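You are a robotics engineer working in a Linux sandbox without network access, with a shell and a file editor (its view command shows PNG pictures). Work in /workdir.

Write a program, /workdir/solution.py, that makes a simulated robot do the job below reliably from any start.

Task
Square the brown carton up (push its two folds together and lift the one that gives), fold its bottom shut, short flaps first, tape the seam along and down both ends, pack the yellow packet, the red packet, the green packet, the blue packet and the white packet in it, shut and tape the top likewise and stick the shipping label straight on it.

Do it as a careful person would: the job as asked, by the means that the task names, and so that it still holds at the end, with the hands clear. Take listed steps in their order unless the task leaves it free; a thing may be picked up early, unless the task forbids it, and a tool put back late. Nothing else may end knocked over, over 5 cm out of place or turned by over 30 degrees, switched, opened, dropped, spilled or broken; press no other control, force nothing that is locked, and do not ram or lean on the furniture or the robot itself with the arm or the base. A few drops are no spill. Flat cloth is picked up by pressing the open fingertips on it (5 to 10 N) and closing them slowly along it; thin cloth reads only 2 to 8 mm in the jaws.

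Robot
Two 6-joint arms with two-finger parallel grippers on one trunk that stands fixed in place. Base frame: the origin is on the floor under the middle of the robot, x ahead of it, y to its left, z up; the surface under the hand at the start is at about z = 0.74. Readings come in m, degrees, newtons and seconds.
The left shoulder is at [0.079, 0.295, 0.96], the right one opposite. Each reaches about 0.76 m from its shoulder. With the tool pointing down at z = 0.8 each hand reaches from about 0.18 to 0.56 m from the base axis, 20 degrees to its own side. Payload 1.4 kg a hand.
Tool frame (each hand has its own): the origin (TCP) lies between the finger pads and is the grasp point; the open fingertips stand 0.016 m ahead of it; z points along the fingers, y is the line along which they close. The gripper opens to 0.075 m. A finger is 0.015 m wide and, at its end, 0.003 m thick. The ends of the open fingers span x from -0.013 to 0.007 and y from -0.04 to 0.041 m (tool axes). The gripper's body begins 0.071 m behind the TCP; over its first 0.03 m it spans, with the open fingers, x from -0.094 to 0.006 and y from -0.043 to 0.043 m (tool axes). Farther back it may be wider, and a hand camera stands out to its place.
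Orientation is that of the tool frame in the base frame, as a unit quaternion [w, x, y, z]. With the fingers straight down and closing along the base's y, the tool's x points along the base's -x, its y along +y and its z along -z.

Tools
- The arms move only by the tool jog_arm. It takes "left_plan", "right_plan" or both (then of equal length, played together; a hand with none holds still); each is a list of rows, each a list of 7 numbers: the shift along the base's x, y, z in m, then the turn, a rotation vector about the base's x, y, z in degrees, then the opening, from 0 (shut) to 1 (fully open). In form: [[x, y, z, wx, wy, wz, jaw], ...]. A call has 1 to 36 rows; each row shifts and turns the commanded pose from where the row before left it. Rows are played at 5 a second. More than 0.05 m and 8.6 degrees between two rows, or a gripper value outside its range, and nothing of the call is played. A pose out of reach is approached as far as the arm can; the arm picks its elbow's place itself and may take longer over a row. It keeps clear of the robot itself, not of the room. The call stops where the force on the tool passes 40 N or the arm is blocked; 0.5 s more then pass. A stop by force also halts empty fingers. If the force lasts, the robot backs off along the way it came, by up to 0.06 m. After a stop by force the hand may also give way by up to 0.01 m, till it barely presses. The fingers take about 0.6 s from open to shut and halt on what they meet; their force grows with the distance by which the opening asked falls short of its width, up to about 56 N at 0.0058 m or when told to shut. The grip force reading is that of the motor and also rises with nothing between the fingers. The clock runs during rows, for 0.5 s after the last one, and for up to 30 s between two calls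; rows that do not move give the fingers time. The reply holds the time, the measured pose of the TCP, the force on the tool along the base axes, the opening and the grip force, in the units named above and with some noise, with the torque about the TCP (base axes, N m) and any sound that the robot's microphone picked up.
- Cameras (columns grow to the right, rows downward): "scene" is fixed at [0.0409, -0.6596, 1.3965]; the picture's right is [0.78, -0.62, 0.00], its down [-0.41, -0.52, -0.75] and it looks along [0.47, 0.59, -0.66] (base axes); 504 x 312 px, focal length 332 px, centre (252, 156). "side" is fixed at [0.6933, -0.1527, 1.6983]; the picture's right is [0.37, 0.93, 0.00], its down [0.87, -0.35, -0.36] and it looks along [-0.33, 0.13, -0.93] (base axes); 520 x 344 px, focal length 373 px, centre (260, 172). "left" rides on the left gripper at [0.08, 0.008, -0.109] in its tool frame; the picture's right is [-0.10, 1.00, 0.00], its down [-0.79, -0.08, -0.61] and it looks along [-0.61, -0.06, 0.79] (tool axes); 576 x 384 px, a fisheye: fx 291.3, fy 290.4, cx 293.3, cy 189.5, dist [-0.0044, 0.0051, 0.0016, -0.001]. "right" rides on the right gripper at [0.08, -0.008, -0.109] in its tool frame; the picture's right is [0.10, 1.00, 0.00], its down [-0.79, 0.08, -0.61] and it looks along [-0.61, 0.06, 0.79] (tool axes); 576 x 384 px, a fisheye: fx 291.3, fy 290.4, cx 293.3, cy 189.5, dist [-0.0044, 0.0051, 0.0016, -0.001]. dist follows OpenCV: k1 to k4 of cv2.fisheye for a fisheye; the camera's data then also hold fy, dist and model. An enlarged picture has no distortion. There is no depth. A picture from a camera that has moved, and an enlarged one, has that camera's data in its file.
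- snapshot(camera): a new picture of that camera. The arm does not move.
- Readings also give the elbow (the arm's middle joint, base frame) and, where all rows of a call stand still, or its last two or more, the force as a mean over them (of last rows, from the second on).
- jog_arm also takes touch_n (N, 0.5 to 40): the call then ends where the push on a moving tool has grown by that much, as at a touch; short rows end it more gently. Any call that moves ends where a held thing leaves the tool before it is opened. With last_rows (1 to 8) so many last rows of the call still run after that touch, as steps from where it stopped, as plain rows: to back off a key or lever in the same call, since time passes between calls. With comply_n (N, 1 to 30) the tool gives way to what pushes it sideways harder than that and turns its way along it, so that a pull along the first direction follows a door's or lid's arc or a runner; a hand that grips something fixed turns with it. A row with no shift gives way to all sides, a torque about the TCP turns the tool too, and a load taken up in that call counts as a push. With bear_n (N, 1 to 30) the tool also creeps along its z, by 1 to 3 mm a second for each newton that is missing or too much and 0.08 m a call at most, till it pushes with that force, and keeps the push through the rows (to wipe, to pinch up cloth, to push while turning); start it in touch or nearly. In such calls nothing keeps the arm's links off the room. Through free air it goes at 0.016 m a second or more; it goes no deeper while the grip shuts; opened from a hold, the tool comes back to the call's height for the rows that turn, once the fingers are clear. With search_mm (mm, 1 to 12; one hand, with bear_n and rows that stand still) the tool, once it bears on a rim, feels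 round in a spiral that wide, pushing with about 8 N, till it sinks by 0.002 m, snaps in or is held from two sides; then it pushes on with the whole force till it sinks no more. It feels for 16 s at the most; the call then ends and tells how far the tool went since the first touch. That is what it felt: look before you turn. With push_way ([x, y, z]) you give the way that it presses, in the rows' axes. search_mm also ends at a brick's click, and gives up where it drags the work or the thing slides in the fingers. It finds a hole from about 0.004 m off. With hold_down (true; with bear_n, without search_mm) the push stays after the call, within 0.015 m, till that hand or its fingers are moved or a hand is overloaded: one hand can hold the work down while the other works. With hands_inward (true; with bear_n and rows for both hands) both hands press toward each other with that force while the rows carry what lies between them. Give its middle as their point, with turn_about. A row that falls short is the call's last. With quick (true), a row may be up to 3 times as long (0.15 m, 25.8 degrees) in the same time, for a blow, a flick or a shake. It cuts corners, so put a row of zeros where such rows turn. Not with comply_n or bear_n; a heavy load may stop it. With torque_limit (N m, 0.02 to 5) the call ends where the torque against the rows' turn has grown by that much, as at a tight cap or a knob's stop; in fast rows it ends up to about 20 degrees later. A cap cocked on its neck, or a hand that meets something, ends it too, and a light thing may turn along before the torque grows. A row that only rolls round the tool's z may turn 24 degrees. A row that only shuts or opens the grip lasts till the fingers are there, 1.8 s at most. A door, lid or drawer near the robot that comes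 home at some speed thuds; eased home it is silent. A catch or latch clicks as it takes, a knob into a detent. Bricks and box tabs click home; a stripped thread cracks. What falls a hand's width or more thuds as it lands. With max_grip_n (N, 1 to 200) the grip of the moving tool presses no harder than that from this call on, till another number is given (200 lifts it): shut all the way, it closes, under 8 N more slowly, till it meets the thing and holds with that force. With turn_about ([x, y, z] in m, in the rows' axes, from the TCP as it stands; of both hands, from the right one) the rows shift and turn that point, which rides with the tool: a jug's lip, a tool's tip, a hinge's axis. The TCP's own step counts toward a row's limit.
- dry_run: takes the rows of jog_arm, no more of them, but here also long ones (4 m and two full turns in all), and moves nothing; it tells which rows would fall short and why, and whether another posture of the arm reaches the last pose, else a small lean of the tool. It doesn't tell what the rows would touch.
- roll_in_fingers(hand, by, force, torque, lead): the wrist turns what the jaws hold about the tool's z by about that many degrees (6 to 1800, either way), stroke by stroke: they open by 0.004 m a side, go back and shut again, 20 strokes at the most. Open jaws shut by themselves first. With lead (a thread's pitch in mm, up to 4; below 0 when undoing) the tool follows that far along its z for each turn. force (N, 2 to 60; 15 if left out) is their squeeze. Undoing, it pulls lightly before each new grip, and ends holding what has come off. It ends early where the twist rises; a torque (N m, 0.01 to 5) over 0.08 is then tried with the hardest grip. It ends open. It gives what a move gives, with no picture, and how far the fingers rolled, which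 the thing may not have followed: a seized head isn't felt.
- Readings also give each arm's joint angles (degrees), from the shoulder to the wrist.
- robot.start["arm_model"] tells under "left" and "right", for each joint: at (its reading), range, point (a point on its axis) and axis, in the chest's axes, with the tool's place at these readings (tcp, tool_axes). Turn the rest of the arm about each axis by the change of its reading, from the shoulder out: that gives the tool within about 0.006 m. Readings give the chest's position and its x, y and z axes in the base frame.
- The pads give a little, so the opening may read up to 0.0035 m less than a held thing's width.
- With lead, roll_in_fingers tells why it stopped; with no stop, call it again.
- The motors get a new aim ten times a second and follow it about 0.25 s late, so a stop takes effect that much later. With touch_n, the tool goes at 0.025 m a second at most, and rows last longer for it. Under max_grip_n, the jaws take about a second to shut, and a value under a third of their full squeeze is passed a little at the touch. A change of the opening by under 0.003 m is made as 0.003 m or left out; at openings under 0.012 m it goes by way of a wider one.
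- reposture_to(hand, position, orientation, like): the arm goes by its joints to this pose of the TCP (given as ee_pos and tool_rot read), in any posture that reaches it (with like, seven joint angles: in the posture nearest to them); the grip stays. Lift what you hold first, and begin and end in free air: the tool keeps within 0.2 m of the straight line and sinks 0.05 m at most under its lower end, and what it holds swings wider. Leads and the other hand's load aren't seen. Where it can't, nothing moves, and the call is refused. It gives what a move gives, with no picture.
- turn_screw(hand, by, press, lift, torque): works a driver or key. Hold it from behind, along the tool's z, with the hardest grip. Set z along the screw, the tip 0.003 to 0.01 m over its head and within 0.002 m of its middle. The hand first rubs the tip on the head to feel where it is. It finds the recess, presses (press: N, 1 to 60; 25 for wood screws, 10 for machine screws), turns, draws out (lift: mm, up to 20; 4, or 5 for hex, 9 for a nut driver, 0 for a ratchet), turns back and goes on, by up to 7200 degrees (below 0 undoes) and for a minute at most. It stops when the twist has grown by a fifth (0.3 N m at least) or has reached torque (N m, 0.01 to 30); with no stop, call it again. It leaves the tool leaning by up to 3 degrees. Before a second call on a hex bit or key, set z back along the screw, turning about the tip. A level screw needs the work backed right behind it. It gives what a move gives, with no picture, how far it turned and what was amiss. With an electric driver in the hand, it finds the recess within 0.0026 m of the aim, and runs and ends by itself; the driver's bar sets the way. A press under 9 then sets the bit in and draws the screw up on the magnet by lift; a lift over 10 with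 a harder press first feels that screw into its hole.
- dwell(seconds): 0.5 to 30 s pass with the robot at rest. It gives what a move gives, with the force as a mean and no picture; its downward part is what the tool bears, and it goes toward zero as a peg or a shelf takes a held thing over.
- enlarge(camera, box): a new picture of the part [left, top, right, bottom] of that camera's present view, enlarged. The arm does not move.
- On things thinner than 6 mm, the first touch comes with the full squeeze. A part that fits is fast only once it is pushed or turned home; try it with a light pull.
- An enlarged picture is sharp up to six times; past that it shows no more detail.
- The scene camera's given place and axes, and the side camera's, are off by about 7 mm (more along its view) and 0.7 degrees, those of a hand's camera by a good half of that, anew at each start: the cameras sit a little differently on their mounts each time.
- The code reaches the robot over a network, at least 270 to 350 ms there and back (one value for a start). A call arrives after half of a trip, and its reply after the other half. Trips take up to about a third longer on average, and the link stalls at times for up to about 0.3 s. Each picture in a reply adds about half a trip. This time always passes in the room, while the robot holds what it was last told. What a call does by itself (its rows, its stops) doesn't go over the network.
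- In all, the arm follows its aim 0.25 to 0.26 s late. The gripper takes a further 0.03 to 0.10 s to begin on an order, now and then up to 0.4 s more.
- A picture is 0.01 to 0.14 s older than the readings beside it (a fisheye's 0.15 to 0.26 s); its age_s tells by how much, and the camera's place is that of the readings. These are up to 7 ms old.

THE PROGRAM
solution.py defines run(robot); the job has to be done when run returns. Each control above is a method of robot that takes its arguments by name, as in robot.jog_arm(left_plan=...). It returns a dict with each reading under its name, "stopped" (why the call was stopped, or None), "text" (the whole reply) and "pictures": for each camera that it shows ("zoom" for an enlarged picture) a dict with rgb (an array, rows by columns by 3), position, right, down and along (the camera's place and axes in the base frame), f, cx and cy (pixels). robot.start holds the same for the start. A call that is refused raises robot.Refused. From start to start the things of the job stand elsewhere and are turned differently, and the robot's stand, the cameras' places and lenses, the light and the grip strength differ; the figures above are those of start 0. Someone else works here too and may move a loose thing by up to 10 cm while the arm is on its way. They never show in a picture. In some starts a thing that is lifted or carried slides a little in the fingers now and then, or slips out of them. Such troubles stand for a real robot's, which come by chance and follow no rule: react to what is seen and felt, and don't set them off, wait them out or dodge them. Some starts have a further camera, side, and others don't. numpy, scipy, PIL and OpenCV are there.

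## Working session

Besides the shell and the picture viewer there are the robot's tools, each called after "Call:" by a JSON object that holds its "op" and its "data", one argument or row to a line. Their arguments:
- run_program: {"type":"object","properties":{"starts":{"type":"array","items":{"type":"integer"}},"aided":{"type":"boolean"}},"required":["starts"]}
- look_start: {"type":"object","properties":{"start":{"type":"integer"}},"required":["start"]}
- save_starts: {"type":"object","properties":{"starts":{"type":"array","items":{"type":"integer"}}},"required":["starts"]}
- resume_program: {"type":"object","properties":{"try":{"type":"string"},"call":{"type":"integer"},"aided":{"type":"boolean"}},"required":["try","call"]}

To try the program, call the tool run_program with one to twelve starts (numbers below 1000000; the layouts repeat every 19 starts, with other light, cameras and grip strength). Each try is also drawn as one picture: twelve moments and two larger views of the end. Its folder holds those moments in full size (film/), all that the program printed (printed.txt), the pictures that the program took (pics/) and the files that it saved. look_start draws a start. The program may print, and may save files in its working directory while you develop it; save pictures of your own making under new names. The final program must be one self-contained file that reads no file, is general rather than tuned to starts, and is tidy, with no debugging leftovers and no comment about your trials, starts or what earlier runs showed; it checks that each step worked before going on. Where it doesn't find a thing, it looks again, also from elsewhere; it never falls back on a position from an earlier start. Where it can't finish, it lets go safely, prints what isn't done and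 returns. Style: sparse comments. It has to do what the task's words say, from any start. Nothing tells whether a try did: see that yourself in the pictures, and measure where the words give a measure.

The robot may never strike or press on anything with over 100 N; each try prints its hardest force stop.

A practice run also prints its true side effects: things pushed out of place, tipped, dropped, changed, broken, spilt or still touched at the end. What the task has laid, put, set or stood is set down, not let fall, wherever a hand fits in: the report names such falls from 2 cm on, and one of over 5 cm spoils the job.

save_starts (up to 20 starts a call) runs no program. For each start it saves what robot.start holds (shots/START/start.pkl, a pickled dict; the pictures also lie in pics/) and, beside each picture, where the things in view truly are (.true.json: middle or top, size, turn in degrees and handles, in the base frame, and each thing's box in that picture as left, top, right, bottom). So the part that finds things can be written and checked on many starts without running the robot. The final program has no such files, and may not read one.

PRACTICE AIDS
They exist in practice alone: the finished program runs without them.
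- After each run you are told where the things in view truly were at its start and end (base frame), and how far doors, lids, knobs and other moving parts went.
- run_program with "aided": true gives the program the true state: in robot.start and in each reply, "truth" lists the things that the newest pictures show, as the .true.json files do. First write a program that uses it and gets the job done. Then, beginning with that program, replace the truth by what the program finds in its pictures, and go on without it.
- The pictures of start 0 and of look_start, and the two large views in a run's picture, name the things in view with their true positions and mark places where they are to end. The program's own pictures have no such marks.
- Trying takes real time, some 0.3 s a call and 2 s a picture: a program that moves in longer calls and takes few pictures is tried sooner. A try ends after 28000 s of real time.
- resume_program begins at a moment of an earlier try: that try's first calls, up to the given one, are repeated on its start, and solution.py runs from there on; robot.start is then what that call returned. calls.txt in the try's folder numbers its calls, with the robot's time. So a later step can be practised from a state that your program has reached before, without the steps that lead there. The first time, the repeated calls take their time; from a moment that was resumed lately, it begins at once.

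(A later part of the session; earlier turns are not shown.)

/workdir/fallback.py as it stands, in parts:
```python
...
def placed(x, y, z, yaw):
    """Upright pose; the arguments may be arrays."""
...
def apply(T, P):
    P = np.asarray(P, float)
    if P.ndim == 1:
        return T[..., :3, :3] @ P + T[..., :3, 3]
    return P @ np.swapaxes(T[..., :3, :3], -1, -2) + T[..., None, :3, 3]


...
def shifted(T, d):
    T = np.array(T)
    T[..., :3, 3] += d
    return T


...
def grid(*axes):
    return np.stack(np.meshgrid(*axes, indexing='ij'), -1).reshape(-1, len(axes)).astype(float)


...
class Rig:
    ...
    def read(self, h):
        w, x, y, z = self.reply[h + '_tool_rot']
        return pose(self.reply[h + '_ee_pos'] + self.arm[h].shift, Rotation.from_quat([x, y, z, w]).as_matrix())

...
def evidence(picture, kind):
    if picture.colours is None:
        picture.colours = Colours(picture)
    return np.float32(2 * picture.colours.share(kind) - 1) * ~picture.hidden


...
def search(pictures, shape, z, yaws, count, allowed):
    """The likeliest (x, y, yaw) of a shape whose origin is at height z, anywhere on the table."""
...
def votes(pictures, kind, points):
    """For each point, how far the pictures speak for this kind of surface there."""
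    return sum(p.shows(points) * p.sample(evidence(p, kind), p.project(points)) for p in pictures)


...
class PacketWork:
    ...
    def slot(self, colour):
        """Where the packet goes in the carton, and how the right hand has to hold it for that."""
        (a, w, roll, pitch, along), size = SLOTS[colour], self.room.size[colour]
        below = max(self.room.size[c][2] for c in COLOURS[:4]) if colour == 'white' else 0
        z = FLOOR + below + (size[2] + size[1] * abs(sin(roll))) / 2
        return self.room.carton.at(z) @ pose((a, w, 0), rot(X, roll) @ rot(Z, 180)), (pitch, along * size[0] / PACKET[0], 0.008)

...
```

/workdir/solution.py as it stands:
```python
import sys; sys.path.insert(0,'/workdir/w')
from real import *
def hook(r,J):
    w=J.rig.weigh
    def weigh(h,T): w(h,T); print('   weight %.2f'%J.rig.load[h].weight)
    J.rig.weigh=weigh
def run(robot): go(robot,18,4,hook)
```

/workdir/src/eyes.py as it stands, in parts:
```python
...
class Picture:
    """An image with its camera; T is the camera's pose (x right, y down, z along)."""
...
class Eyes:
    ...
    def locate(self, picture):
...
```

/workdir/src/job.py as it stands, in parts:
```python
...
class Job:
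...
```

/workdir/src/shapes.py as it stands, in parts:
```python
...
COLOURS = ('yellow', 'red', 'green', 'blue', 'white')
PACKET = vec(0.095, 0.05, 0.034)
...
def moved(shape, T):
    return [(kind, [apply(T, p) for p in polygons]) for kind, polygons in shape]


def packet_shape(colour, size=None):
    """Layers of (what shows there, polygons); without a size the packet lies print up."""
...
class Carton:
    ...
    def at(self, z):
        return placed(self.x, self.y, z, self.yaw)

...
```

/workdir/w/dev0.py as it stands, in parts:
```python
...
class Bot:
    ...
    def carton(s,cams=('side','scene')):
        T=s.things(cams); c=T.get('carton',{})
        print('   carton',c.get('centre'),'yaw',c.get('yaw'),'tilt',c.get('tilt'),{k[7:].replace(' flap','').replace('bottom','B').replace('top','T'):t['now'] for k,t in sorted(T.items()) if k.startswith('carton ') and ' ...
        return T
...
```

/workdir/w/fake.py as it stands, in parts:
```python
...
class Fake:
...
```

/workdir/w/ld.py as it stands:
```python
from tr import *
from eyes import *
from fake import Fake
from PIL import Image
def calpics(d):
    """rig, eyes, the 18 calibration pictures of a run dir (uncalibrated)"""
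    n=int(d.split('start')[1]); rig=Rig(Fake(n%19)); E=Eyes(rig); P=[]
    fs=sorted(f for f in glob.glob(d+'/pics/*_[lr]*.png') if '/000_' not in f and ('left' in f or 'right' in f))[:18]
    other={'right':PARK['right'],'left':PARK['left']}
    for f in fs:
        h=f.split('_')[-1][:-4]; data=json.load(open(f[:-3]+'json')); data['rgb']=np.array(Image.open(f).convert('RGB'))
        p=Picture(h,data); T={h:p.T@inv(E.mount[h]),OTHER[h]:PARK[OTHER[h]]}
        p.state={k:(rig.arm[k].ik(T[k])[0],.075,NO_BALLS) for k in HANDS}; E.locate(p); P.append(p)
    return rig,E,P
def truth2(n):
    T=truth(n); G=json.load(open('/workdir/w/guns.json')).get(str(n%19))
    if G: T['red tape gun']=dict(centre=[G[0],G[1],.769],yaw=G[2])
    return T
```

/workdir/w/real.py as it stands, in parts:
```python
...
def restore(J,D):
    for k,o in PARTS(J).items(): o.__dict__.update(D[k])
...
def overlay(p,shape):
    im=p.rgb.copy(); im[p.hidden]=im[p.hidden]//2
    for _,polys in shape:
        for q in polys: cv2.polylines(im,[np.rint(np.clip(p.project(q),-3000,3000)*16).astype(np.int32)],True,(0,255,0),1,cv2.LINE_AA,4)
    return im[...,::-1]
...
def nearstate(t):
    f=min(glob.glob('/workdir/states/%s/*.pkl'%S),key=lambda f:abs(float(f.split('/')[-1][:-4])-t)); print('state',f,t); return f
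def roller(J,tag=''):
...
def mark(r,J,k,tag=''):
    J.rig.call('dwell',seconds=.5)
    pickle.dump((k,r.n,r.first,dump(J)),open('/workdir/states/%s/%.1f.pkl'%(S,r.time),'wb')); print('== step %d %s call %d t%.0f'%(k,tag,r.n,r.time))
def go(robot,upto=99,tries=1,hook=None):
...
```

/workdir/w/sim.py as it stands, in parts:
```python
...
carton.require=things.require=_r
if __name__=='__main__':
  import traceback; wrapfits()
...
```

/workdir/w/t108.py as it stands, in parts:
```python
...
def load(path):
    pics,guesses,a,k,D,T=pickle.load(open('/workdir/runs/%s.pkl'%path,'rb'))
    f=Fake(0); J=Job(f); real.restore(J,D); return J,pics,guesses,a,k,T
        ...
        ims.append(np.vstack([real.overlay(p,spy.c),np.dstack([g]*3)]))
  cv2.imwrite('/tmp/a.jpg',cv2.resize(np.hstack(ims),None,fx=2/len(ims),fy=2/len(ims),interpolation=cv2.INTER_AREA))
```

```bash
cd /workdir; cd w; python3 build.py /workdir/fallback.py; cd ..; grep -h fit3 runs/103_start{19,20,21,22,23,30,33,34,35,36}/log.txt | awk '{printf "%s ", $NF} NR%6==0{print ""}'; echo; ./lc 103_start23 'step 13' 22 130;  ./lc 103_start26 'step 6' 24 140
```

```text
2382 lines; unused: ['bearings', 'run']
undefined: []
long lines: []
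q0.83 q0.80 q0.95 q0.86 q0.58 q0.86 
q0.79 q0.82 q0.95 q0.94 q0.52 q0.76 
q0.74 q0.77 q0.89 q0.92 q0.42 q0.88 
q0.79 q0.69 q0.96 q0.74 q0.39 q0.90 
q0.75 q0.76 q0.93 q0.70 q0.28 q0.68 
q0.70 q0.90 q0.88 q0.56 q0.90 q0.82 
q0.65 q0.95 q0.80 q0.30 q0.74 q0.84 
q0.89 q0.72 q0.69 q0.73 q0.72 q0.61 
q0.95 q0.73 q0.61 q0.88 q0.80 q0.73 
q0.92 q0.69 q0.45 q0.95 
== step 13 packing the white packet call 643 t1263
 #647 see white True [0.404 0.349] err[-1 -2 0] dyaw-0.4
 #660 see white True [0.399 0.101] err[-2 -1 0] dyaw0.4
 fit3 [ 0.009 -0. 0.287] q0.28
!! TROUBLE packing the white packet : the white packet is not seen in the carton ['pack:82', 'pack:179', 'require:26'] call 670
 t1325 l p[0.27 0.469 1.001] e[1. 0. 1.] er0.9 F[ 1.5 0.5 -0.8] o0.0716 g0 q[-36 5 95 80 90 -35]
 t1325 r p[ 0.43 -0.17 0.971] e[-3. 3. -4.] er0.7 F[-3.7 -1.5 -2.2] o0.0576 g0 q[15 31 67 81 91 55]
 #685 fit True q0.80 (0.432 -0.169 -40 sh0 SF e0 n0 f0) err[2 1 1] dyaw1.4
 #692 see white False 
 #692 see white False 
 #711 see white False 
 #711 see white False 
 #724 see white False 
 #724 see white True [ 0.631 -0.348] err[ 206 -182 -11] dyaw52.6
!! TROUBLE packing the white packet : there was no place to hand the white packet over ['pack:82', 'pack:161', 'make_room:191'] ca
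 t1414 l p[0.269 0.469 1.002] e[-0. -0. 2.] er0.8 F[1.6 1.3 0.5] o0.0746 g0 q[-36 5 95 80 90 -37]
 t1414 r p[ 0.401 -0.504 0.895] e[-5. 1. -3.] er1.0 F[-4.2 4.2 -0.1] o0.0744 g0 q[ -35 36 77 77 66 -106]
 #739 fit True q0.72 (0.433 -0.170 -41 sh0 SF e0 n0 f0) err[4 0 1] dyaw0.2
!! TROUBLE packing the white packet : there was no place to hand the white packet over ['pack:82', 'pack:161', 'make_room:191'] ca
 t1435 l p[ 0.457 -0.059 1.079] e[-3. 2. 0.] er0.7 F[-5.7 1.9 -0.4] o0.0746 g0 q[27 35 60 57 46 95]
 t1435 r p[ 0.305 -0.249 0.988] e[-7. 1. -4.] er1.2 F[ 2.4 -4.2 1.6] o0.0744 g0 q[-21 -16 132 47 42 24]
 #755 fit True q0.81 (0.432 -0.171 -40 sh0 SF e0 n0 f0) err[ 3 -1 1] dyaw0.9
== step 6 taping the bottom call 300 t574
 #303 see gun True [ 0.309 -0.587] err[ 5 -6 0] dyaw0.8
 sight droop 0.4 shift [0.6 0. 1. ]
!! TROUBLE taping the bottom : stopped in row 13 (right hand): the held thing left the tool; the commanded pose is now the measured one ['se
 t593 l p[ 0.343 -0.131 0.944] e[ 15. -17. 27.] er6.8 F[-1.1 0.8 6.5] o0.0550 g0 q[59 38 63 52 99 16]
 t593 r p[ 0.49 -0.593 0.938] e[0. 0. 0.] er0.0 F[-0.8 0.1 -0.7] o0.0000 g38 q[-46 34 86 23 58 49]
 #330 fit True q0.83 (0.414 -0.200 -39 sh0 S e90 n52 f56) err[ 6 -5 -1] dyaw1.1 bB=53 fB=53 lB=89 rB=89
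 #337 see gun True [ 0.5 -0.699] err[ 1 -5 0] dyaw1.2
 #355 fit True q0.75 (0.394 -0.158 -38 sh0 S e90 n52 f56) err[ 6 -5 -1] dyaw-0.3 bB=49 fB=53 lB=89 rB=89
!! TROUBLE taping the bottom : there is no room to move the tape gun ['seal:78', 'fold:73', 'bring:284', 'first_that_fits:14', 'require:26']
 t678 l p[ 0.31 -0.086 1.067] e[ 16. -18. 25.] er6.8 F[-3.1 3. -2.2] o0.0750 g0 q[51 20 66 69 87 79]
 t678 r p[ 0.375 -0.306 1.023] e[-0. -1. -1.] er1.2 F[ 2.4 -2.5 -0.4] o0.0750 g0 q[-30 1 120 53 35 87]
 #371 fit True q0.78 (0.391 -0.157 -38 sh0 S e90 n55 f60) err[ 4 -4 -1] dyaw-0.4 bB=49 fB=53 lB=89 rB=89
!! TROUBLE taping the bottom : there is no room to move the tape gun ['seal:78', 'fold:73', 'bring:284', 'first_that_fits:14', 'require:26']
 t704 l p[ 0.403 -0.034 1.057] e[ 14. -13. 19.] er6.6 F[-4. 1.6 -1.1] o0.0750 g0 q[26 21 84 45 45 80]
 t704 r p[ 0.334 -0.298 1.046] e[ 0. -2. -0.] er0.7 F[-0.8 0.2 -2.6] o0.0750 g0 q[ -2 1 89 79 76 -30]
 #387 fit True q0.81 (0.391 -0.156 -38 sh0 S e90 n53 f50) err[ 3 -4 -1] dyaw-0.4 bB=49 fB=53 lB=89 rB=89
!! TROUBLE taping the bottom : there is no room to move the tape gun ['seal:78', 'fold:73', 'bring:284', 'first_that_fits:14', 'require:26']
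 t728 l p[0.402 0.048 1.091] e[ 14. -16. 22.] er6.7 F[-2.4 0.6 -0.6] o0.0750 g0 q[15 15 84 61 40 76]
 t728 r p[ 0.398 -0.322 1.059] e[-3. -0. -2.] er0.6 F[ 5.2 -3.3 3.4] o0.0750 g0 q[-25 4 98 75 52 110]
 now (0.391 -0.156 -38 sh0 S e90 n53 f50) err[ 3 -4 -1] dyaw-0.4 bB=49 fB=53 lB=89 rB=89 
STOPPED at step 6
```

```bash
cd /workdir/w; grep -n -A12 'def packet_shape' ../src/shapes.py; cat > t110.py <<'E'
from sim import *
import real,json,glob,re
def state(d,step):
    t=float(re.search(r'== step %d .* t(\d+)'%step,open(d+'/log.txt').read()).group(1)); S=d.split('start')[1]
    f=min(glob.glob('/workdir/states/%s/*.pkl'%S),key=lambda f:abs(float(f.split('/')[-1][:-4])-t)); k,n,first,D=pickle.load(open(f,'rb'))
    F=Fake(0); F.start=first; J=Job(F); real.restore(J,D); return J
def pic(J,d,n,opening=.058):
    f=glob.glob(d+'/pics/%03d_*.json'%n)[0]; h=f.split('_')[-1][:-5]; j=json.load(open(f)); j['rgb']=cv2.imread(f[:-4]+'png')[...,::-1]
    p=Picture(h,j); E=J.room.eyes; a=J.rig.arm[h]; p.state={h:(a.ik(shifted(p.T@inv(E.drawn[h]),a.shift))[0],opening,NO_BALLS)}; E.locate(p); return p
if __name__=='__main__':
  ims=[]
  for S in (19,20,21,22,23,30,33,34,35,36):
    d='/workdir/runs/103_start%d'%S; log=open(d+'/log.txt').read(); J=state(d,13); row=[]
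    ends=[int(re.search(r'== step %d .* call (\d+)'%k,log).group(1))-1 if '== step %d '%k in log else int(re.search(r'not seen in the carton.*call (\d+)',log).group(1)) for k in range(10,15)]
    P=[pic(J,d,n) for n in ends]
    for k,c in enumerate(COLOURS):
        place=J.packets.slot(c)[0]; place=J.room.carton.at(place[2,3])@inv(J.room.carton.at(0))@placed(*place[:2,3],0,J.room.carton.yaw); place[2,3]=(FLOOR+.017+.034*(c=='white'))
        pts=apply(place,grid(np.linspace(-.4,.4,9),np.linspace(-.4,.4,7),[.5])*PACKET)
        v=[votes([p],c.replace('white','pale'),pts).mean() for p in (P[k],P[k-1] if k else P[k])]; row.append('%s %.2f/%.2f'%(c[0],*v))
    print(S,*row)
    if S in(23,33): ims.append(real.overlay(P[4],moved(packet_shape('white')[:1],place))[:300,130:450]); ims.append(np.dstack([np.uint8(127+127*evidence(P[4],'white top'))]*3)[:300,130:450])
  cv2.imwrite('/tmp/a.jpg',np.hstack(ims))
E
python3 t110.py
```

```text
44:def packet_shape(colour, size=None):
45-    """Layers of (what shows there, polygons); without a size the packet lies print up."""
46-    body = block(PACKET if size is None else size)
47-    layers = [(colour + ' top', body[:1])] + ([] if colour == 'white' else [(colour + ' side', body)])
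48-    if size is None:
49-        stripe = traced(rectangle(-0.0475, 0.0475, -0.025, -0.014, 0.017), 3)
50-        layers += [('red' if colour in ('yellow', 'white') else 'white', [stripe]),
51-                   ('disc', [circle(vec(-0.03, 0.006, 0.017), 0.013)])]
52-    return layers
53-
54-
55-@dataclass(frozen=True)
56-class Carton:Traceback (most recent call last):
  File "/workdir/w/t110.py", line 15, in <module>
    P=[pic(J,d,n) for n in ends]
       ~~~^^^^^^^
  File "/workdir/w/t110.py", line 8, in pic
    f=glob.glob(d+'/pics/%03d_*.json'%n)[0]; h=f.split('_')[-1][:-5]; j=json.load(open(f)); j['rgb']=cv2.imread(f[:-4]+'png')[...,::-1]
      ~~~~~~~~~~~~~~~~~~~~~~~~~~~~~~~~~~^^^
IndexError: list index out of range
```

View /tmp/a.jpg

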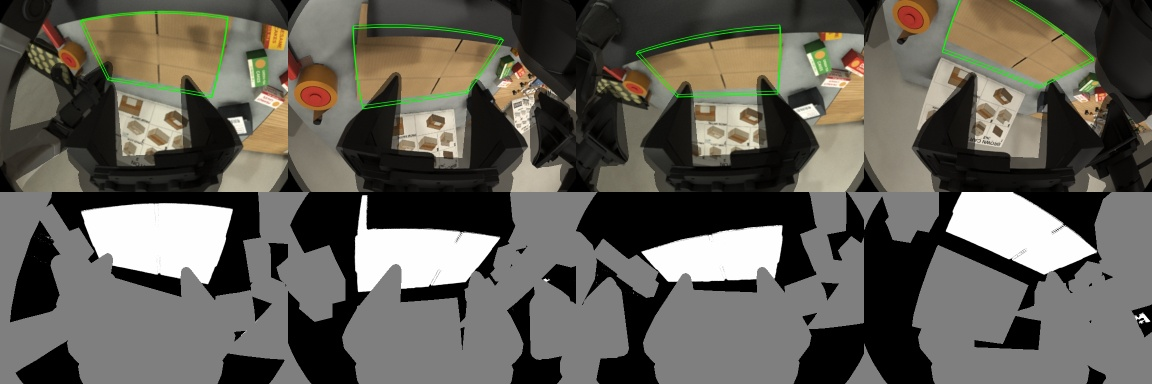

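```bash
cd /workdir; wc -l w/src/*.py
```

```text
(no output)
```

```bash
cd /workdir/w; cat src/job.py
```

```text
cat: src/job.py: No such file or directory
```

```bash
cd /workdir/w; cat src/things.py
```

```text
cat: src/things.py: No such file or directory
```

```bash
cd /workdir; ls; ls src w | head -200; wc -l src/*.py; cat w/build.py | head -30
```

```text
fallback.py
last
lc
lg
m.png
mon
old
pics
runs
shots
solution.py
src
start0
states
w
src:
__pycache__
arm.py
carton.py
eyes.py
geo.py
job.py
rig.py
room.py
shapes.py
sight.py
things.py

w:
__pycache__
a.png
b.png
ba.py
build.py
c.png
cal107.pkl
cal20.pkl
cal22.pkl
cal23.pkl
cal26.pkl
cal34.pkl
cal37.pkl
cal5.pkl
col.py
dev0.py
dog.py
dv.py
e1.py
e2.py
e3.py
e4.py
e5.py
e6.py
ed.py
em.py
fake.py
fake0.py
free.pkl
free2.pkl
guns.json
gv.py
gv2.py
hz.py
lay.py
ld.py
lib.pkl
mont.py
plot.py
real.py
sim.py
sq.py
stub.py
t1.py
t10.py
t100.py
t101.py
t102.py
t103.py
t104.py
t105.py
t106.py
t107.py
t108.py
t109.py
t11.py
t110.py
t12.py
t13.py
t14.py
t15.py
t16.py
t17.py
t18.py
t18b.py
t2.py
t20.py
t21.py
t22.py
t23.py
t24.py
t25.py
t26.py
t27.py
t28.py
t29.py
t3.py
t30.py
t31.py
t32.py
t33.py
t34.py
t35.py
t36.py
t37.py
t38.py
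t39.py
t4.py
t40.py
t41.py
t42.py
t43.py
t44.py
t45.py
t46.py
t47.py
t48.py
t49.py
t5.py
t50.py
t6.py
t60.py
t61.py
t62.py
t63.py
t64.py
t65.py
t66.py
t67.py
t68.py
t69.py
t7.py
t70.py
t8.py
t9.py
t90.py
t91.py
t92.py
tr.py
   162 src/arm.py
   444 src/carton.py
   215 src/eyes.py
   162 src/geo.py
   142 src/job.py
   263 src/rig.py
   240 src/room.py
   115 src/shapes.py
   179 src/sight.py
   459 src/things.py
  2381 total
"""concatenates src/ into one file; reports names that are never used"""
import re,sys,ast,collections
out=''
for m in 'geo arm rig eyes shapes sight room carton things job'.split():
    s=open('/workdir/src/%s.py'%m).read()
    s=re.sub(r'^from \w+ import \*\n\n?','',s,flags=re.M)
    out+=('\n\n' if out else '')+s.rstrip('\n')+'\n'
open(sys.argv[1] if len(sys.argv)>1 else '/workdir/solution.py','w').write(out)
t=ast.parse(out); used=collections.Counter(); made=set()
for n in ast.walk(t):
    if isinstance(n,ast.Name): (used.update([n.id]) if isinstance(n.ctx,ast.Load) else made.add(n.id))
    elif isinstance(n,ast.Attribute): (used.update([n.attr]) if isinstance(n.ctx,ast.Load) else made.add(n.attr))
    elif isinstance(n,(ast.FunctionDef,ast.ClassDef)): made.add(n.name)
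    elif isinstance(n,ast.alias): made.add((n.asname or n.name).split('.')[0])
    elif isinstance(n,ast.arg): made.add(n.arg)
print(len(out.split('\n')),'lines; unused:',sorted(m for m in made if not used[m] and not m.startswith('_')))
import builtins
print('undefined:',sorted({n.id for n in ast.walk(t) if isinstance(n,ast.Name)}-made-set(dir(builtins))-{h.name for h in ast.walk(t) if isinstance(h,ast.ExceptHandler)}))
for f in ast.walk(t):
    if isinstance(f,ast.FunctionDef):
        st={n.id for n in ast.walk(f) if isinstance(n,ast.Name) and isinstance(n.ctx,ast.Store)}|{a.arg for a in f.args.args}
        ld={n.id for n in ast.walk(f) if isinstance(n,ast.Name) and isinstance(n.ctx,ast.Load)}
        d=st-ld-{'_','self'}
        if d: print('  unused in',f.name,d)
print('long lines:',[k+1 for k,l in enumerate(out.split('\n')) if len(l)>150])
```

```bash
cd /workdir; cat src/job.py; cat src/rig.py
```

```text
from things import *

# ---------------------------------------------------------------- the job


class Job:
    def __init__(self, robot):
        self.rig = Rig(robot)
        self.room = Room(self.rig)
        self.carton, self.packets, self.tape, self.label = (
            work(self.rig, self.room) for work in (CartonWork, PacketWork, TapeWork, LabelWork))
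        self.spot, self.tours = None, 0

    def steps(self):
        packing = [(f'packing the {colour} packet', self.pack, colour) for colour in COLOURS]
        return [('looking round', self.look_round), ('laying the tape gun ready', self.ready_gun), ('making room', self.make_room),
                ('squaring the carton', self.carton.square), ('standing it up', self.stand_up),
                ('folding the bottom', self.fold), ('taping the bottom', self.seal),
                ('turning it over', self.flip), ('standing it on its bottom', self.stand_up), *packing,
                ('folding the top', self.fold), ('taping the top', self.seal),
                ('sticking the label on', self.stick_label), ('putting the tape gun back', self.tape.turn_back),
                ('clearing the hands', self.let_go)]

    def look_round(self):
        room = self.room
        pictures, self.tours = room.tour(4 * (self.tours > 0)), self.tours + 1
        room.eyes.calibrate(pictures)
        room.survey(pictures)

    def hand_sweep(self, h):
        """The spheres that this hand will pass through in squaring the carton."""
        work, flat, loose = self.carton, self.room.carton, ('gun', *COLOURS)
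        place = work.best_place(lambda c: work.squaring_ease(c, loose), flat, (flat.yaw, -80, -90), 'square the carton', loose)
        path = np.array(work.squaring(h, place, loose)[1].path())
        return self.rig.arm[h].balls(self.rig.arm[h].ik(path)[0], hand_balls(0)).reshape(-1, 4)

    def ready_gun(self):
        self.rig.park('left')
        self.tape.turn_ready(self.hand_sweep('right'))

    def make_room(self):
        room = self.room
        y = np.clip(apply(room.where['gun'], ROLL)[1] + 0.25, -0.175, -0.15)
        self.spot = Carton(np.interp(room.edge, (0.15, 0.31), (0.39, 0.42)), y, -41, standing=True)
        sweep = self.hand_sweep('left')
        sweep = sweep[sweep[:, 2] - sweep[:, 3] < TABLE + 0.06]

        def in_the_way(places, size):
            rim = apply(places, traced(rectangle(-0.5, 0.5, -0.5, 0.5, 0.5), 4) * size)
            under_hand = gap(np.concatenate([rim, 0 * rim[..., :1]], -1), sweep) < 0.012
            return under_hand | ((rim[..., 1] < y + 0.175) & (rim[..., 0] < self.spot.x + 0.23)).any(-1)

        self.packets.clear_away(in_the_way)

    def stand_up(self):
        self.carton.stand_up(self.spot)

    def flip(self):
        self.spot = replace(self.spot, x=0.435)
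        self.carton.flip(replace(self.spot, x=0.42, yaw=-75))

    def fold(self):
        room, tape = self.room, self.tape

        def ease(carton):
            return min(tape.ease(carton), self.carton.ease(carton)) if apart(carton, self.spot) < 0.06 else -1

        if room.carton.floored:
            room.see_carton()
        self.carton.place_for(ease, self.spot, (-35, -40, -45), 'tape it')
        gun = room.where['gun']
        if tape.reach(gun, TAPING) < 3 or box_gap(carried(gun, GUN_BALLS), room.carton.boxes()) < 0.03:
            tape.bring(tape.rest)
        self.carton.fold_flaps()

    def seal(self):
        if min(self.room.carton.near, self.room.carton.far) < 80 or 'left' in self.rig.idle:
            self.fold()
        self.tape.tape()

    def pack(self, colour):
        self.packets.pack(colour)

    def stick_label(self):
        label = self.label
        place = label.on_carton()
        if place is None:
            label.find()
            self.carton.place_for(lambda carton: label.best_way(carton)[0], self.room.carton, (-40, -55, -70, -85), 'take the label')
            label.lay()
            place = label.on_carton()
        require(place is not None, 'the label is not on the carton')
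        label.press_on(place)

    def let_go(self):
        """Draws the hands back from what they touch, sets down what they carry and parks them."""
        rig, room = self.rig, self.room
        if room.carton and room.carton.standing and room.carton.near > 80:
            room.guesses = [replace(room.carton, near=51, far=51), room.carton]
            rig.things['carton'] = room.carton.boxes() + room.guesses[0].boxes()
        if self.tape.grasp is not None:
            self.tape.lift()
        for h in HANDS:
            if not rig.load[h].weight:
                rig.withdraw(h)
        if self.packets.held:
            self.packets.free_hand()
        if self.tape.grasp is not None:
            self.tape.free_hand()
        for h in sorted(HANDS, key=lambda h: -rig.tool(h)[2, 3]):
            rig.park(h)

    def recover(self):
        room = self.room
        self.let_go()
        if room.carton and self.spot:
            guess = (room.guesses or [room.carton])[0]
            room.see_carton(HANDS, ['shear'] * (not guess.floored and guess.ends < 30) + ['near', 'far'] * (guess.ends > 30))
        for name in sorted(room.missing):
            room.hunt(name)

    def attempt(self, what, step, *args, mend=None):
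        """Does a step; after trouble, takes stock and tries again."""
        for turn in range(8):
            try:
                if turn:
                    (mend or self.recover)()
                step(*args)
                return True
            except Trouble as trouble:
                print(f'{what}: {trouble}')
        return False


def run(robot):
    job = Job(robot)
    steps = job.steps()
    for k, step in enumerate(steps):
        if not job.attempt(*step):
            print('Not done:', ', '.join(what for what, *_ in steps[k:]))
            job.attempt('letting go', job.let_go, mend=job.let_go)
            return
from arm import *

# ---------------------------------------------------------------- motion

NO_BALLS = np.zeros((0, 4))
PARK = {h: pose((0.27, -0.47 * SIDE[h], 1.0), DOWN) for h in HANDS}


class Press:
    """A tool pose at which a point (the fingertip if none is given) is to exert a force."""

    def __init__(self, T, force, point=None):
        self.T, self.force = T, force
        self.point = apply(T, FINGERTIP) if point is None else point


class Load:
    """What a hand carries, in its tool frame."""

    def __init__(self, balls=NO_BALLS, weight=0.0, middle=np.zeros(3)):
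        self.balls, self.weight, self.middle = balls, weight, middle


class Rig:
    """Both arms. Poses given and returned are true ones; the joints' offsets are allowed for here."""

    def __init__(self, robot):
        self.robot, self.reply = robot, robot.start
        self.arm = {h: Arm(h, self.reply['arm_model'][h], vec(*self.reply['chest position'])) for h in HANDS}
        self.sent = {h: self.read(h) for h in HANDS}
        self.unsure = {h: False for h in HANDS}
        self.jaw = {h: min(self.opening(h), STROKE) for h in HANDS}
        self.load = {h: Load() for h in HANDS}
        self.things, self.heard, self.idle = {}, [], set(HANDS)
        self.rng = np.random.default_rng(0)

    def call(self, name, **args):
        try:
            reply = getattr(self.robot, name)(**args)
        except self.robot.Refused as refusal:
            raise Trouble(f'{name} was refused: {refusal}') from None
        if 'left_ee_pos' in reply:
            self.reply = reply
        self.heard += re.findall(r'heard: (.*)', reply.get('text') or '')
        return reply

    def read(self, h):
        w, x, y, z = self.reply[h + '_tool_rot']
        return pose(self.reply[h + '_ee_pos'] + self.arm[h].shift, Rotation.from_quat([x, y, z, w]).as_matrix())

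    def correct(self, h, offset, shift):
        arm = self.arm[h]
        self.sent[h] = shifted(self.sent[h], shift - arm.shift)
        arm.base, arm.offset, arm.shift = arm.base + shift - arm.shift, offset, shift

    def joints(self, h):
        return self.arm[h].true(self.arm[h].ik(self.read(h))[0])

    def aimed(self, h):
        return self.arm[h].true(self.arm[h].ik(self.sent[h])[0])

    def tool(self, h):
        return self.arm[h].fk(self.joints(h))

    def opening(self, h):
        return self.reply[h + '_opening']

    def force(self, h):
        return vec(*self.reply[h + '_ft_force'])

    def lead(self, h, q):
        arm, load = self.arm[h], self.load[h]
        return arm.give(q, apply(arm.fk(q), load.middle), Z * load.weight) if load.weight else 0

    def command(self, h, goal):
        arm = self.arm[h]
        T = goal.T if isinstance(goal, Press) else goal
        q, margin = arm.ik(T)
        if margin < 1:
            near = arm.nearest(T, keep=1.5)
            q, margin = arm.ik(near)
            if margin < 0 or angle(T, near) > 20:
                raise Trouble(f'the {h} hand cannot reach {T[:3, 3].round(3)}')
        lead = self.lead(h, q) + (arm.give(q, goal.point, goal.force) if isinstance(goal, Press) else 0)
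        return arm.fk(arm.motor(q, lead))

    def play(self, paths, jaw=None, step=0.03, turn=7.0, hold=0, **options):
        """Plays commanded poses, the same number for each hand; True if it ended at a touch."""
        self.jaw.update({h: w for h, w in (jaw or {}).items() if w is not None})
        self.idle -= set(paths)
        track = {h: [self.sent[h]] for h in paths}
        for ends in zip(*paths.values()):
            legs = [(h, track[h][-1], end) for h, end in zip(paths, ends)]
            n = max(max(norm((b - a)[:3, 3]) / step, angle(a, b) / turn, 1) for _, a, b in legs)
            n = math.ceil(n - 1e-6)
            for h, a, b in legs:
                track[h] += [blend(a, b, (k + 1) / n) for k in range(n)]
        for h in track:
            track[h] += track[h][-1:] * hold
        for first in range(0, len(next(iter(track.values()))) - 1, 36):
            plans = {}
            for h, poses in track.items():
                part = poses[first:first + 37]
                plans[h + '_plan'] = [[*map(float, (b - a)[:3, 3]), *map(float, np.degrees(logr(b[:3, :3] @ a[:3, :3].T))),
                                       float(min(1.0, self.jaw[h] / STROKE))] for a, b in zip(part, part[1:])]
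                self.sent[h] = part[-1]
            reply = self.call('jog_arm', **plans, **options)
            short = re.search(r'.*out of reach.*', reply['text'])
            if reply['stopped'] or short:
                for h in track:
                    self.sent[h], self.unsure[h] = self.read(h), True
                if 'touch_n' in options and not short and 'limit' not in reply['stopped']:
                    return True
                raise Trouble(reply['stopped'] or short.group())
        return False

    def move(self, h, goals, jaw=None, **options):
        goals = goals if isinstance(goals, list) else [goals]
        return self.play({h: [self.command(h, g) for g in goals]}, {h: jaw}, **options)

    def move_both(self, pairs, **options):
        return self.play({h: [self.command(h, pair[k]) for pair in pairs] for k, h in enumerate(HANDS)}, **options)

    def grip(self, h, jaw, force=None, hold=3):
        options = {} if force is None else {'max_grip_n': force}
        self.play({h: [self.sent[h]]}, {h: jaw}, hold=hold, **options)
        return self.opening(h)

    def settle(self, h, T, within=0.002):
        """Takes out what the soft joints trail; for free air."""
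        now = self.tool(h)
        if norm((T - now)[:3, 3]) > within:
            self.play({h: [pose(self.sent[h][:3, 3] + 0.8 * (T - now)[:3, 3], self.sent[h][:3, :3])]})

    def weigh(self, h, T):
        """Corrects the load's weight by the sag at T, reached from both sides to cancel the friction."""
        arm, load, sag = self.arm[h], self.load[h], 0
        for side in (-1, 1):
            self.move(h, [shifted(T, Z * 0.02 * side), T], step=0.01, hold=1)
            sag += (T - self.tool(h))[2, 3] / 2
        q = arm.ik(T)[0]
        load.weight *= np.clip(1 + sag / (arm.fk(q + self.lead(h, q)) - T)[2, 3], 0.6, 1.4)

    def boxes(self, ignore=()):
        return [box for name, boxes in self.things.items() if name not in ignore for box in boxes]

    def clearance(self, h, q, jaw=None, ignore=(), other=True, load=None, floor=TABLE):
        """Clearance of the arm at joints q from the table, the things, the trunk and the other arm."""
        arm, load = self.arm[h], self.load[h].balls if load is None else load
        hull = arm.balls(q)
        fine = arm.balls(q, np.vstack([hand_balls(self.jaw[h] if jaw is None else jaw), load]))[..., 4:, :]
        room = np.minimum(box_gap(fine, self.boxes(ignore)), (fine[..., 2] - fine[..., 3]).min(-1) - floor)
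        room = np.minimum(room, trunk_gap(np.concatenate([hull[..., 4:, :], fine[..., 11:, :]], -2)))
        room = np.minimum(room, gap(hull[..., :3, :], hull[..., 15:, :]) - 0.025)
        if other:
            o = OTHER[h]
            theirs = self.arm[o].balls(self.aimed(o), np.vstack([HULL_BALLS, self.load[o].balls]))
            room = np.minimum(room, gap(arm.balls(q, np.vstack([HULL_BALLS, load])), theirs) - 0.02)
        return room

    def ease(self, h, poses, jaw=STROKE, ignore=(), load=NO_BALLS, floor=TABLE - 0.03):
        """The least margin along a path, or along each of several: degrees at the joints, millimetres from things."""
        q, margin = self.arm[h].ik(np.array([g.T if isinstance(g, Press) else g for g in poses]))
        ease = margin.min(-1, keepdims=True)
        within = ease[..., 0] > 0
        room = self.clearance(h, q[within], jaw, ignore, False, load, floor)
        ease[within] = np.minimum(ease[within], 1000 * room.min(-1, keepdims=True))
        return ease[..., 0]

    def route(self, h, a, b, margin, **what):
        """A list of postures from a to b with free straight joint moves between them, or None."""
        arm, ends = self.arm[h], np.array([a, b])
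        at_ends = self.clearance(h, ends, **what)

        def free(p, q):
            path = np.linspace(p, q, int(np.abs(q - p).max() / 2.5) + 2)
            allowed = (at_ends - 0.002 + 0.0006 * np.abs(path[:, None] - ends).max(-1)).min(-1)
            return (self.clearance(h, path, **what) >= np.minimum(allowed, margin)).all()

        if free(a, b):
            return [a, b]
        away = [arm.nearest(shifted(backed(T, back), Z * up)) for T in arm.fk(ends)
                for back, up in ((0.04, 0), (0.1, 0), (0, 0.04), (0, 0.09), (0, 0.15), (0, 0.22), (0.05, 0.1))]
        away, reach = arm.ik(np.array(away))
        wild = a + self.rng.uniform(0, 1, (400, 1)) * (b - a) + self.rng.normal(0, 1, (400, 6)) * (20, 25, 25, 30, 25, 25)
        wild = wild[(arm.margin(wild) > 6) & (wild[:, 2] > 35) & (np.abs(wild[:, 4] - 90) < 70)]
        wild = wild[(np.abs(arm.ik(arm.fk(wild))[0] - wild).max(-1) < 1) & (arm.fk(wild)[:, 2, 2] < 0)]
        nodes = np.vstack([ends, away[reach > 3.5], wild[self.clearance(h, wild, **what) > margin + 0.01][:70]])
        cost = norm((nodes[:, None] - nodes) * (1.5, 1.5, 1, 0.7, 0.7, 0.4)) + 8
        known = set()
        for _ in range(400):
            before = dijkstra(cost, directed=False, indices=1, return_predecessors=True)[1]
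            if before[0] < 0:
                break
            chain = [0]
            while chain[-1] != 1:
                chain.append(before[chain[-1]])
            for i, j in zip(chain, chain[1:]):
                if (i, j) not in known and not free(nodes[i], nodes[j]):
                    cost[i, j] = cost[j, i] = 0
                    break
                known.add((i, j))
            else:
                return list(nodes[chain])
        return None

    def travel(self, h, goal, jaw=None, ignore=(), step=0.045):
        """Goes round everything to a pose or a posture."""
        arm = self.arm[h]
        if goal.shape == (4, 4):
            goal, margin = arm.ik(arm.nearest(goal, keep=2))
            if margin < 0:
                raise Trouble(f'the {h} hand cannot get there')
        what = dict(jaw=self.opening(h) if jaw is None else jaw, ignore=ignore)
        o = OTHER[h]
        if o in self.idle and gap(arm.balls(np.linspace(self.joints(h), goal, 8)), self.arm[o].balls(self.aimed(o))).min() < 0.045:
            self.idle.clear()
            self.park(o)
        for margin in (0.025, 0.01, 0.002):
            route = self.route(h, self.joints(h), goal, margin, **what)
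            if route:
                break
        else:
            raise Trouble(f'no free way for the {h} hand')
        poses = [self.sent[h]] * (2 if what['jaw'] < self.opening(h) - 0.01 else 0)
        for p, q in zip(route, route[1:]):
            line = np.linspace(p, q, 60)
            line = arm.fk(arm.motor(line, self.lead(h, line)))
            last = line[0]
            for T, after in zip(line[1:], line[2:]):
                if norm((after - last)[:3, 3]) > step or angle(after, last) > 8:
                    poses.append(T)
                    last = T
            poses.append(line[-1])
        self.play({h: poses}, {h: jaw}, step=0.049, turn=8.5)
        if self.unsure[h]:
            x, y, z, w = map(float, Rotation.from_matrix(self.sent[h][:3, :3]).as_quat())
            self.call('reposture_to', hand=h, position=[*map(float, self.sent[h][:3, 3] - arm.shift)],
                      orientation=[w, x, y, z], like=[*map(float, self.reply[h + '_joint angles'])])
            self.unsure[h] = False

    def travel_both(self, pair, jaws=(None, None), ignore=()):
        goals, jaws = dict(zip(HANDS, pair)), dict(zip(HANDS, jaws))
        postures = {h: self.arm[h].ik(goals[h])[0] for h in HANDS}
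        apart = {h: gap(self.arm[h].balls(postures[h]), self.arm[OTHER[h]].balls(self.aimed(OTHER[h]))) for h in HANDS}
        first = max(HANDS, key=apart.get)
        if apart[first] < 0.04:
            self.park(OTHER[first])
        self.idle.clear()
        for h in (first, OTHER[first]):
            self.travel(h, goals[h], jaws[h], ignore)

    def park(self, h):
        if norm((self.tool(h) - PARK[h])[:3, 3]) > 0.03:
            self.travel(h, PARK[h])

    def withdraw(self, h):
        """Lets go of card and backs off."""
        if self.jaw[h] == 0 and self.opening(h) > 0.0012:
            self.grip(h, min(self.opening(h) + 0.03, STROKE))
        self.load[h] = Load()
        if self.clearance(h, self.joints(h), other=False) < 0.02:
            self.move(h, self.arm[h].nearest(shifted(backed(self.tool(h), 0.035), Z * 0.05)), step=0.015)
```

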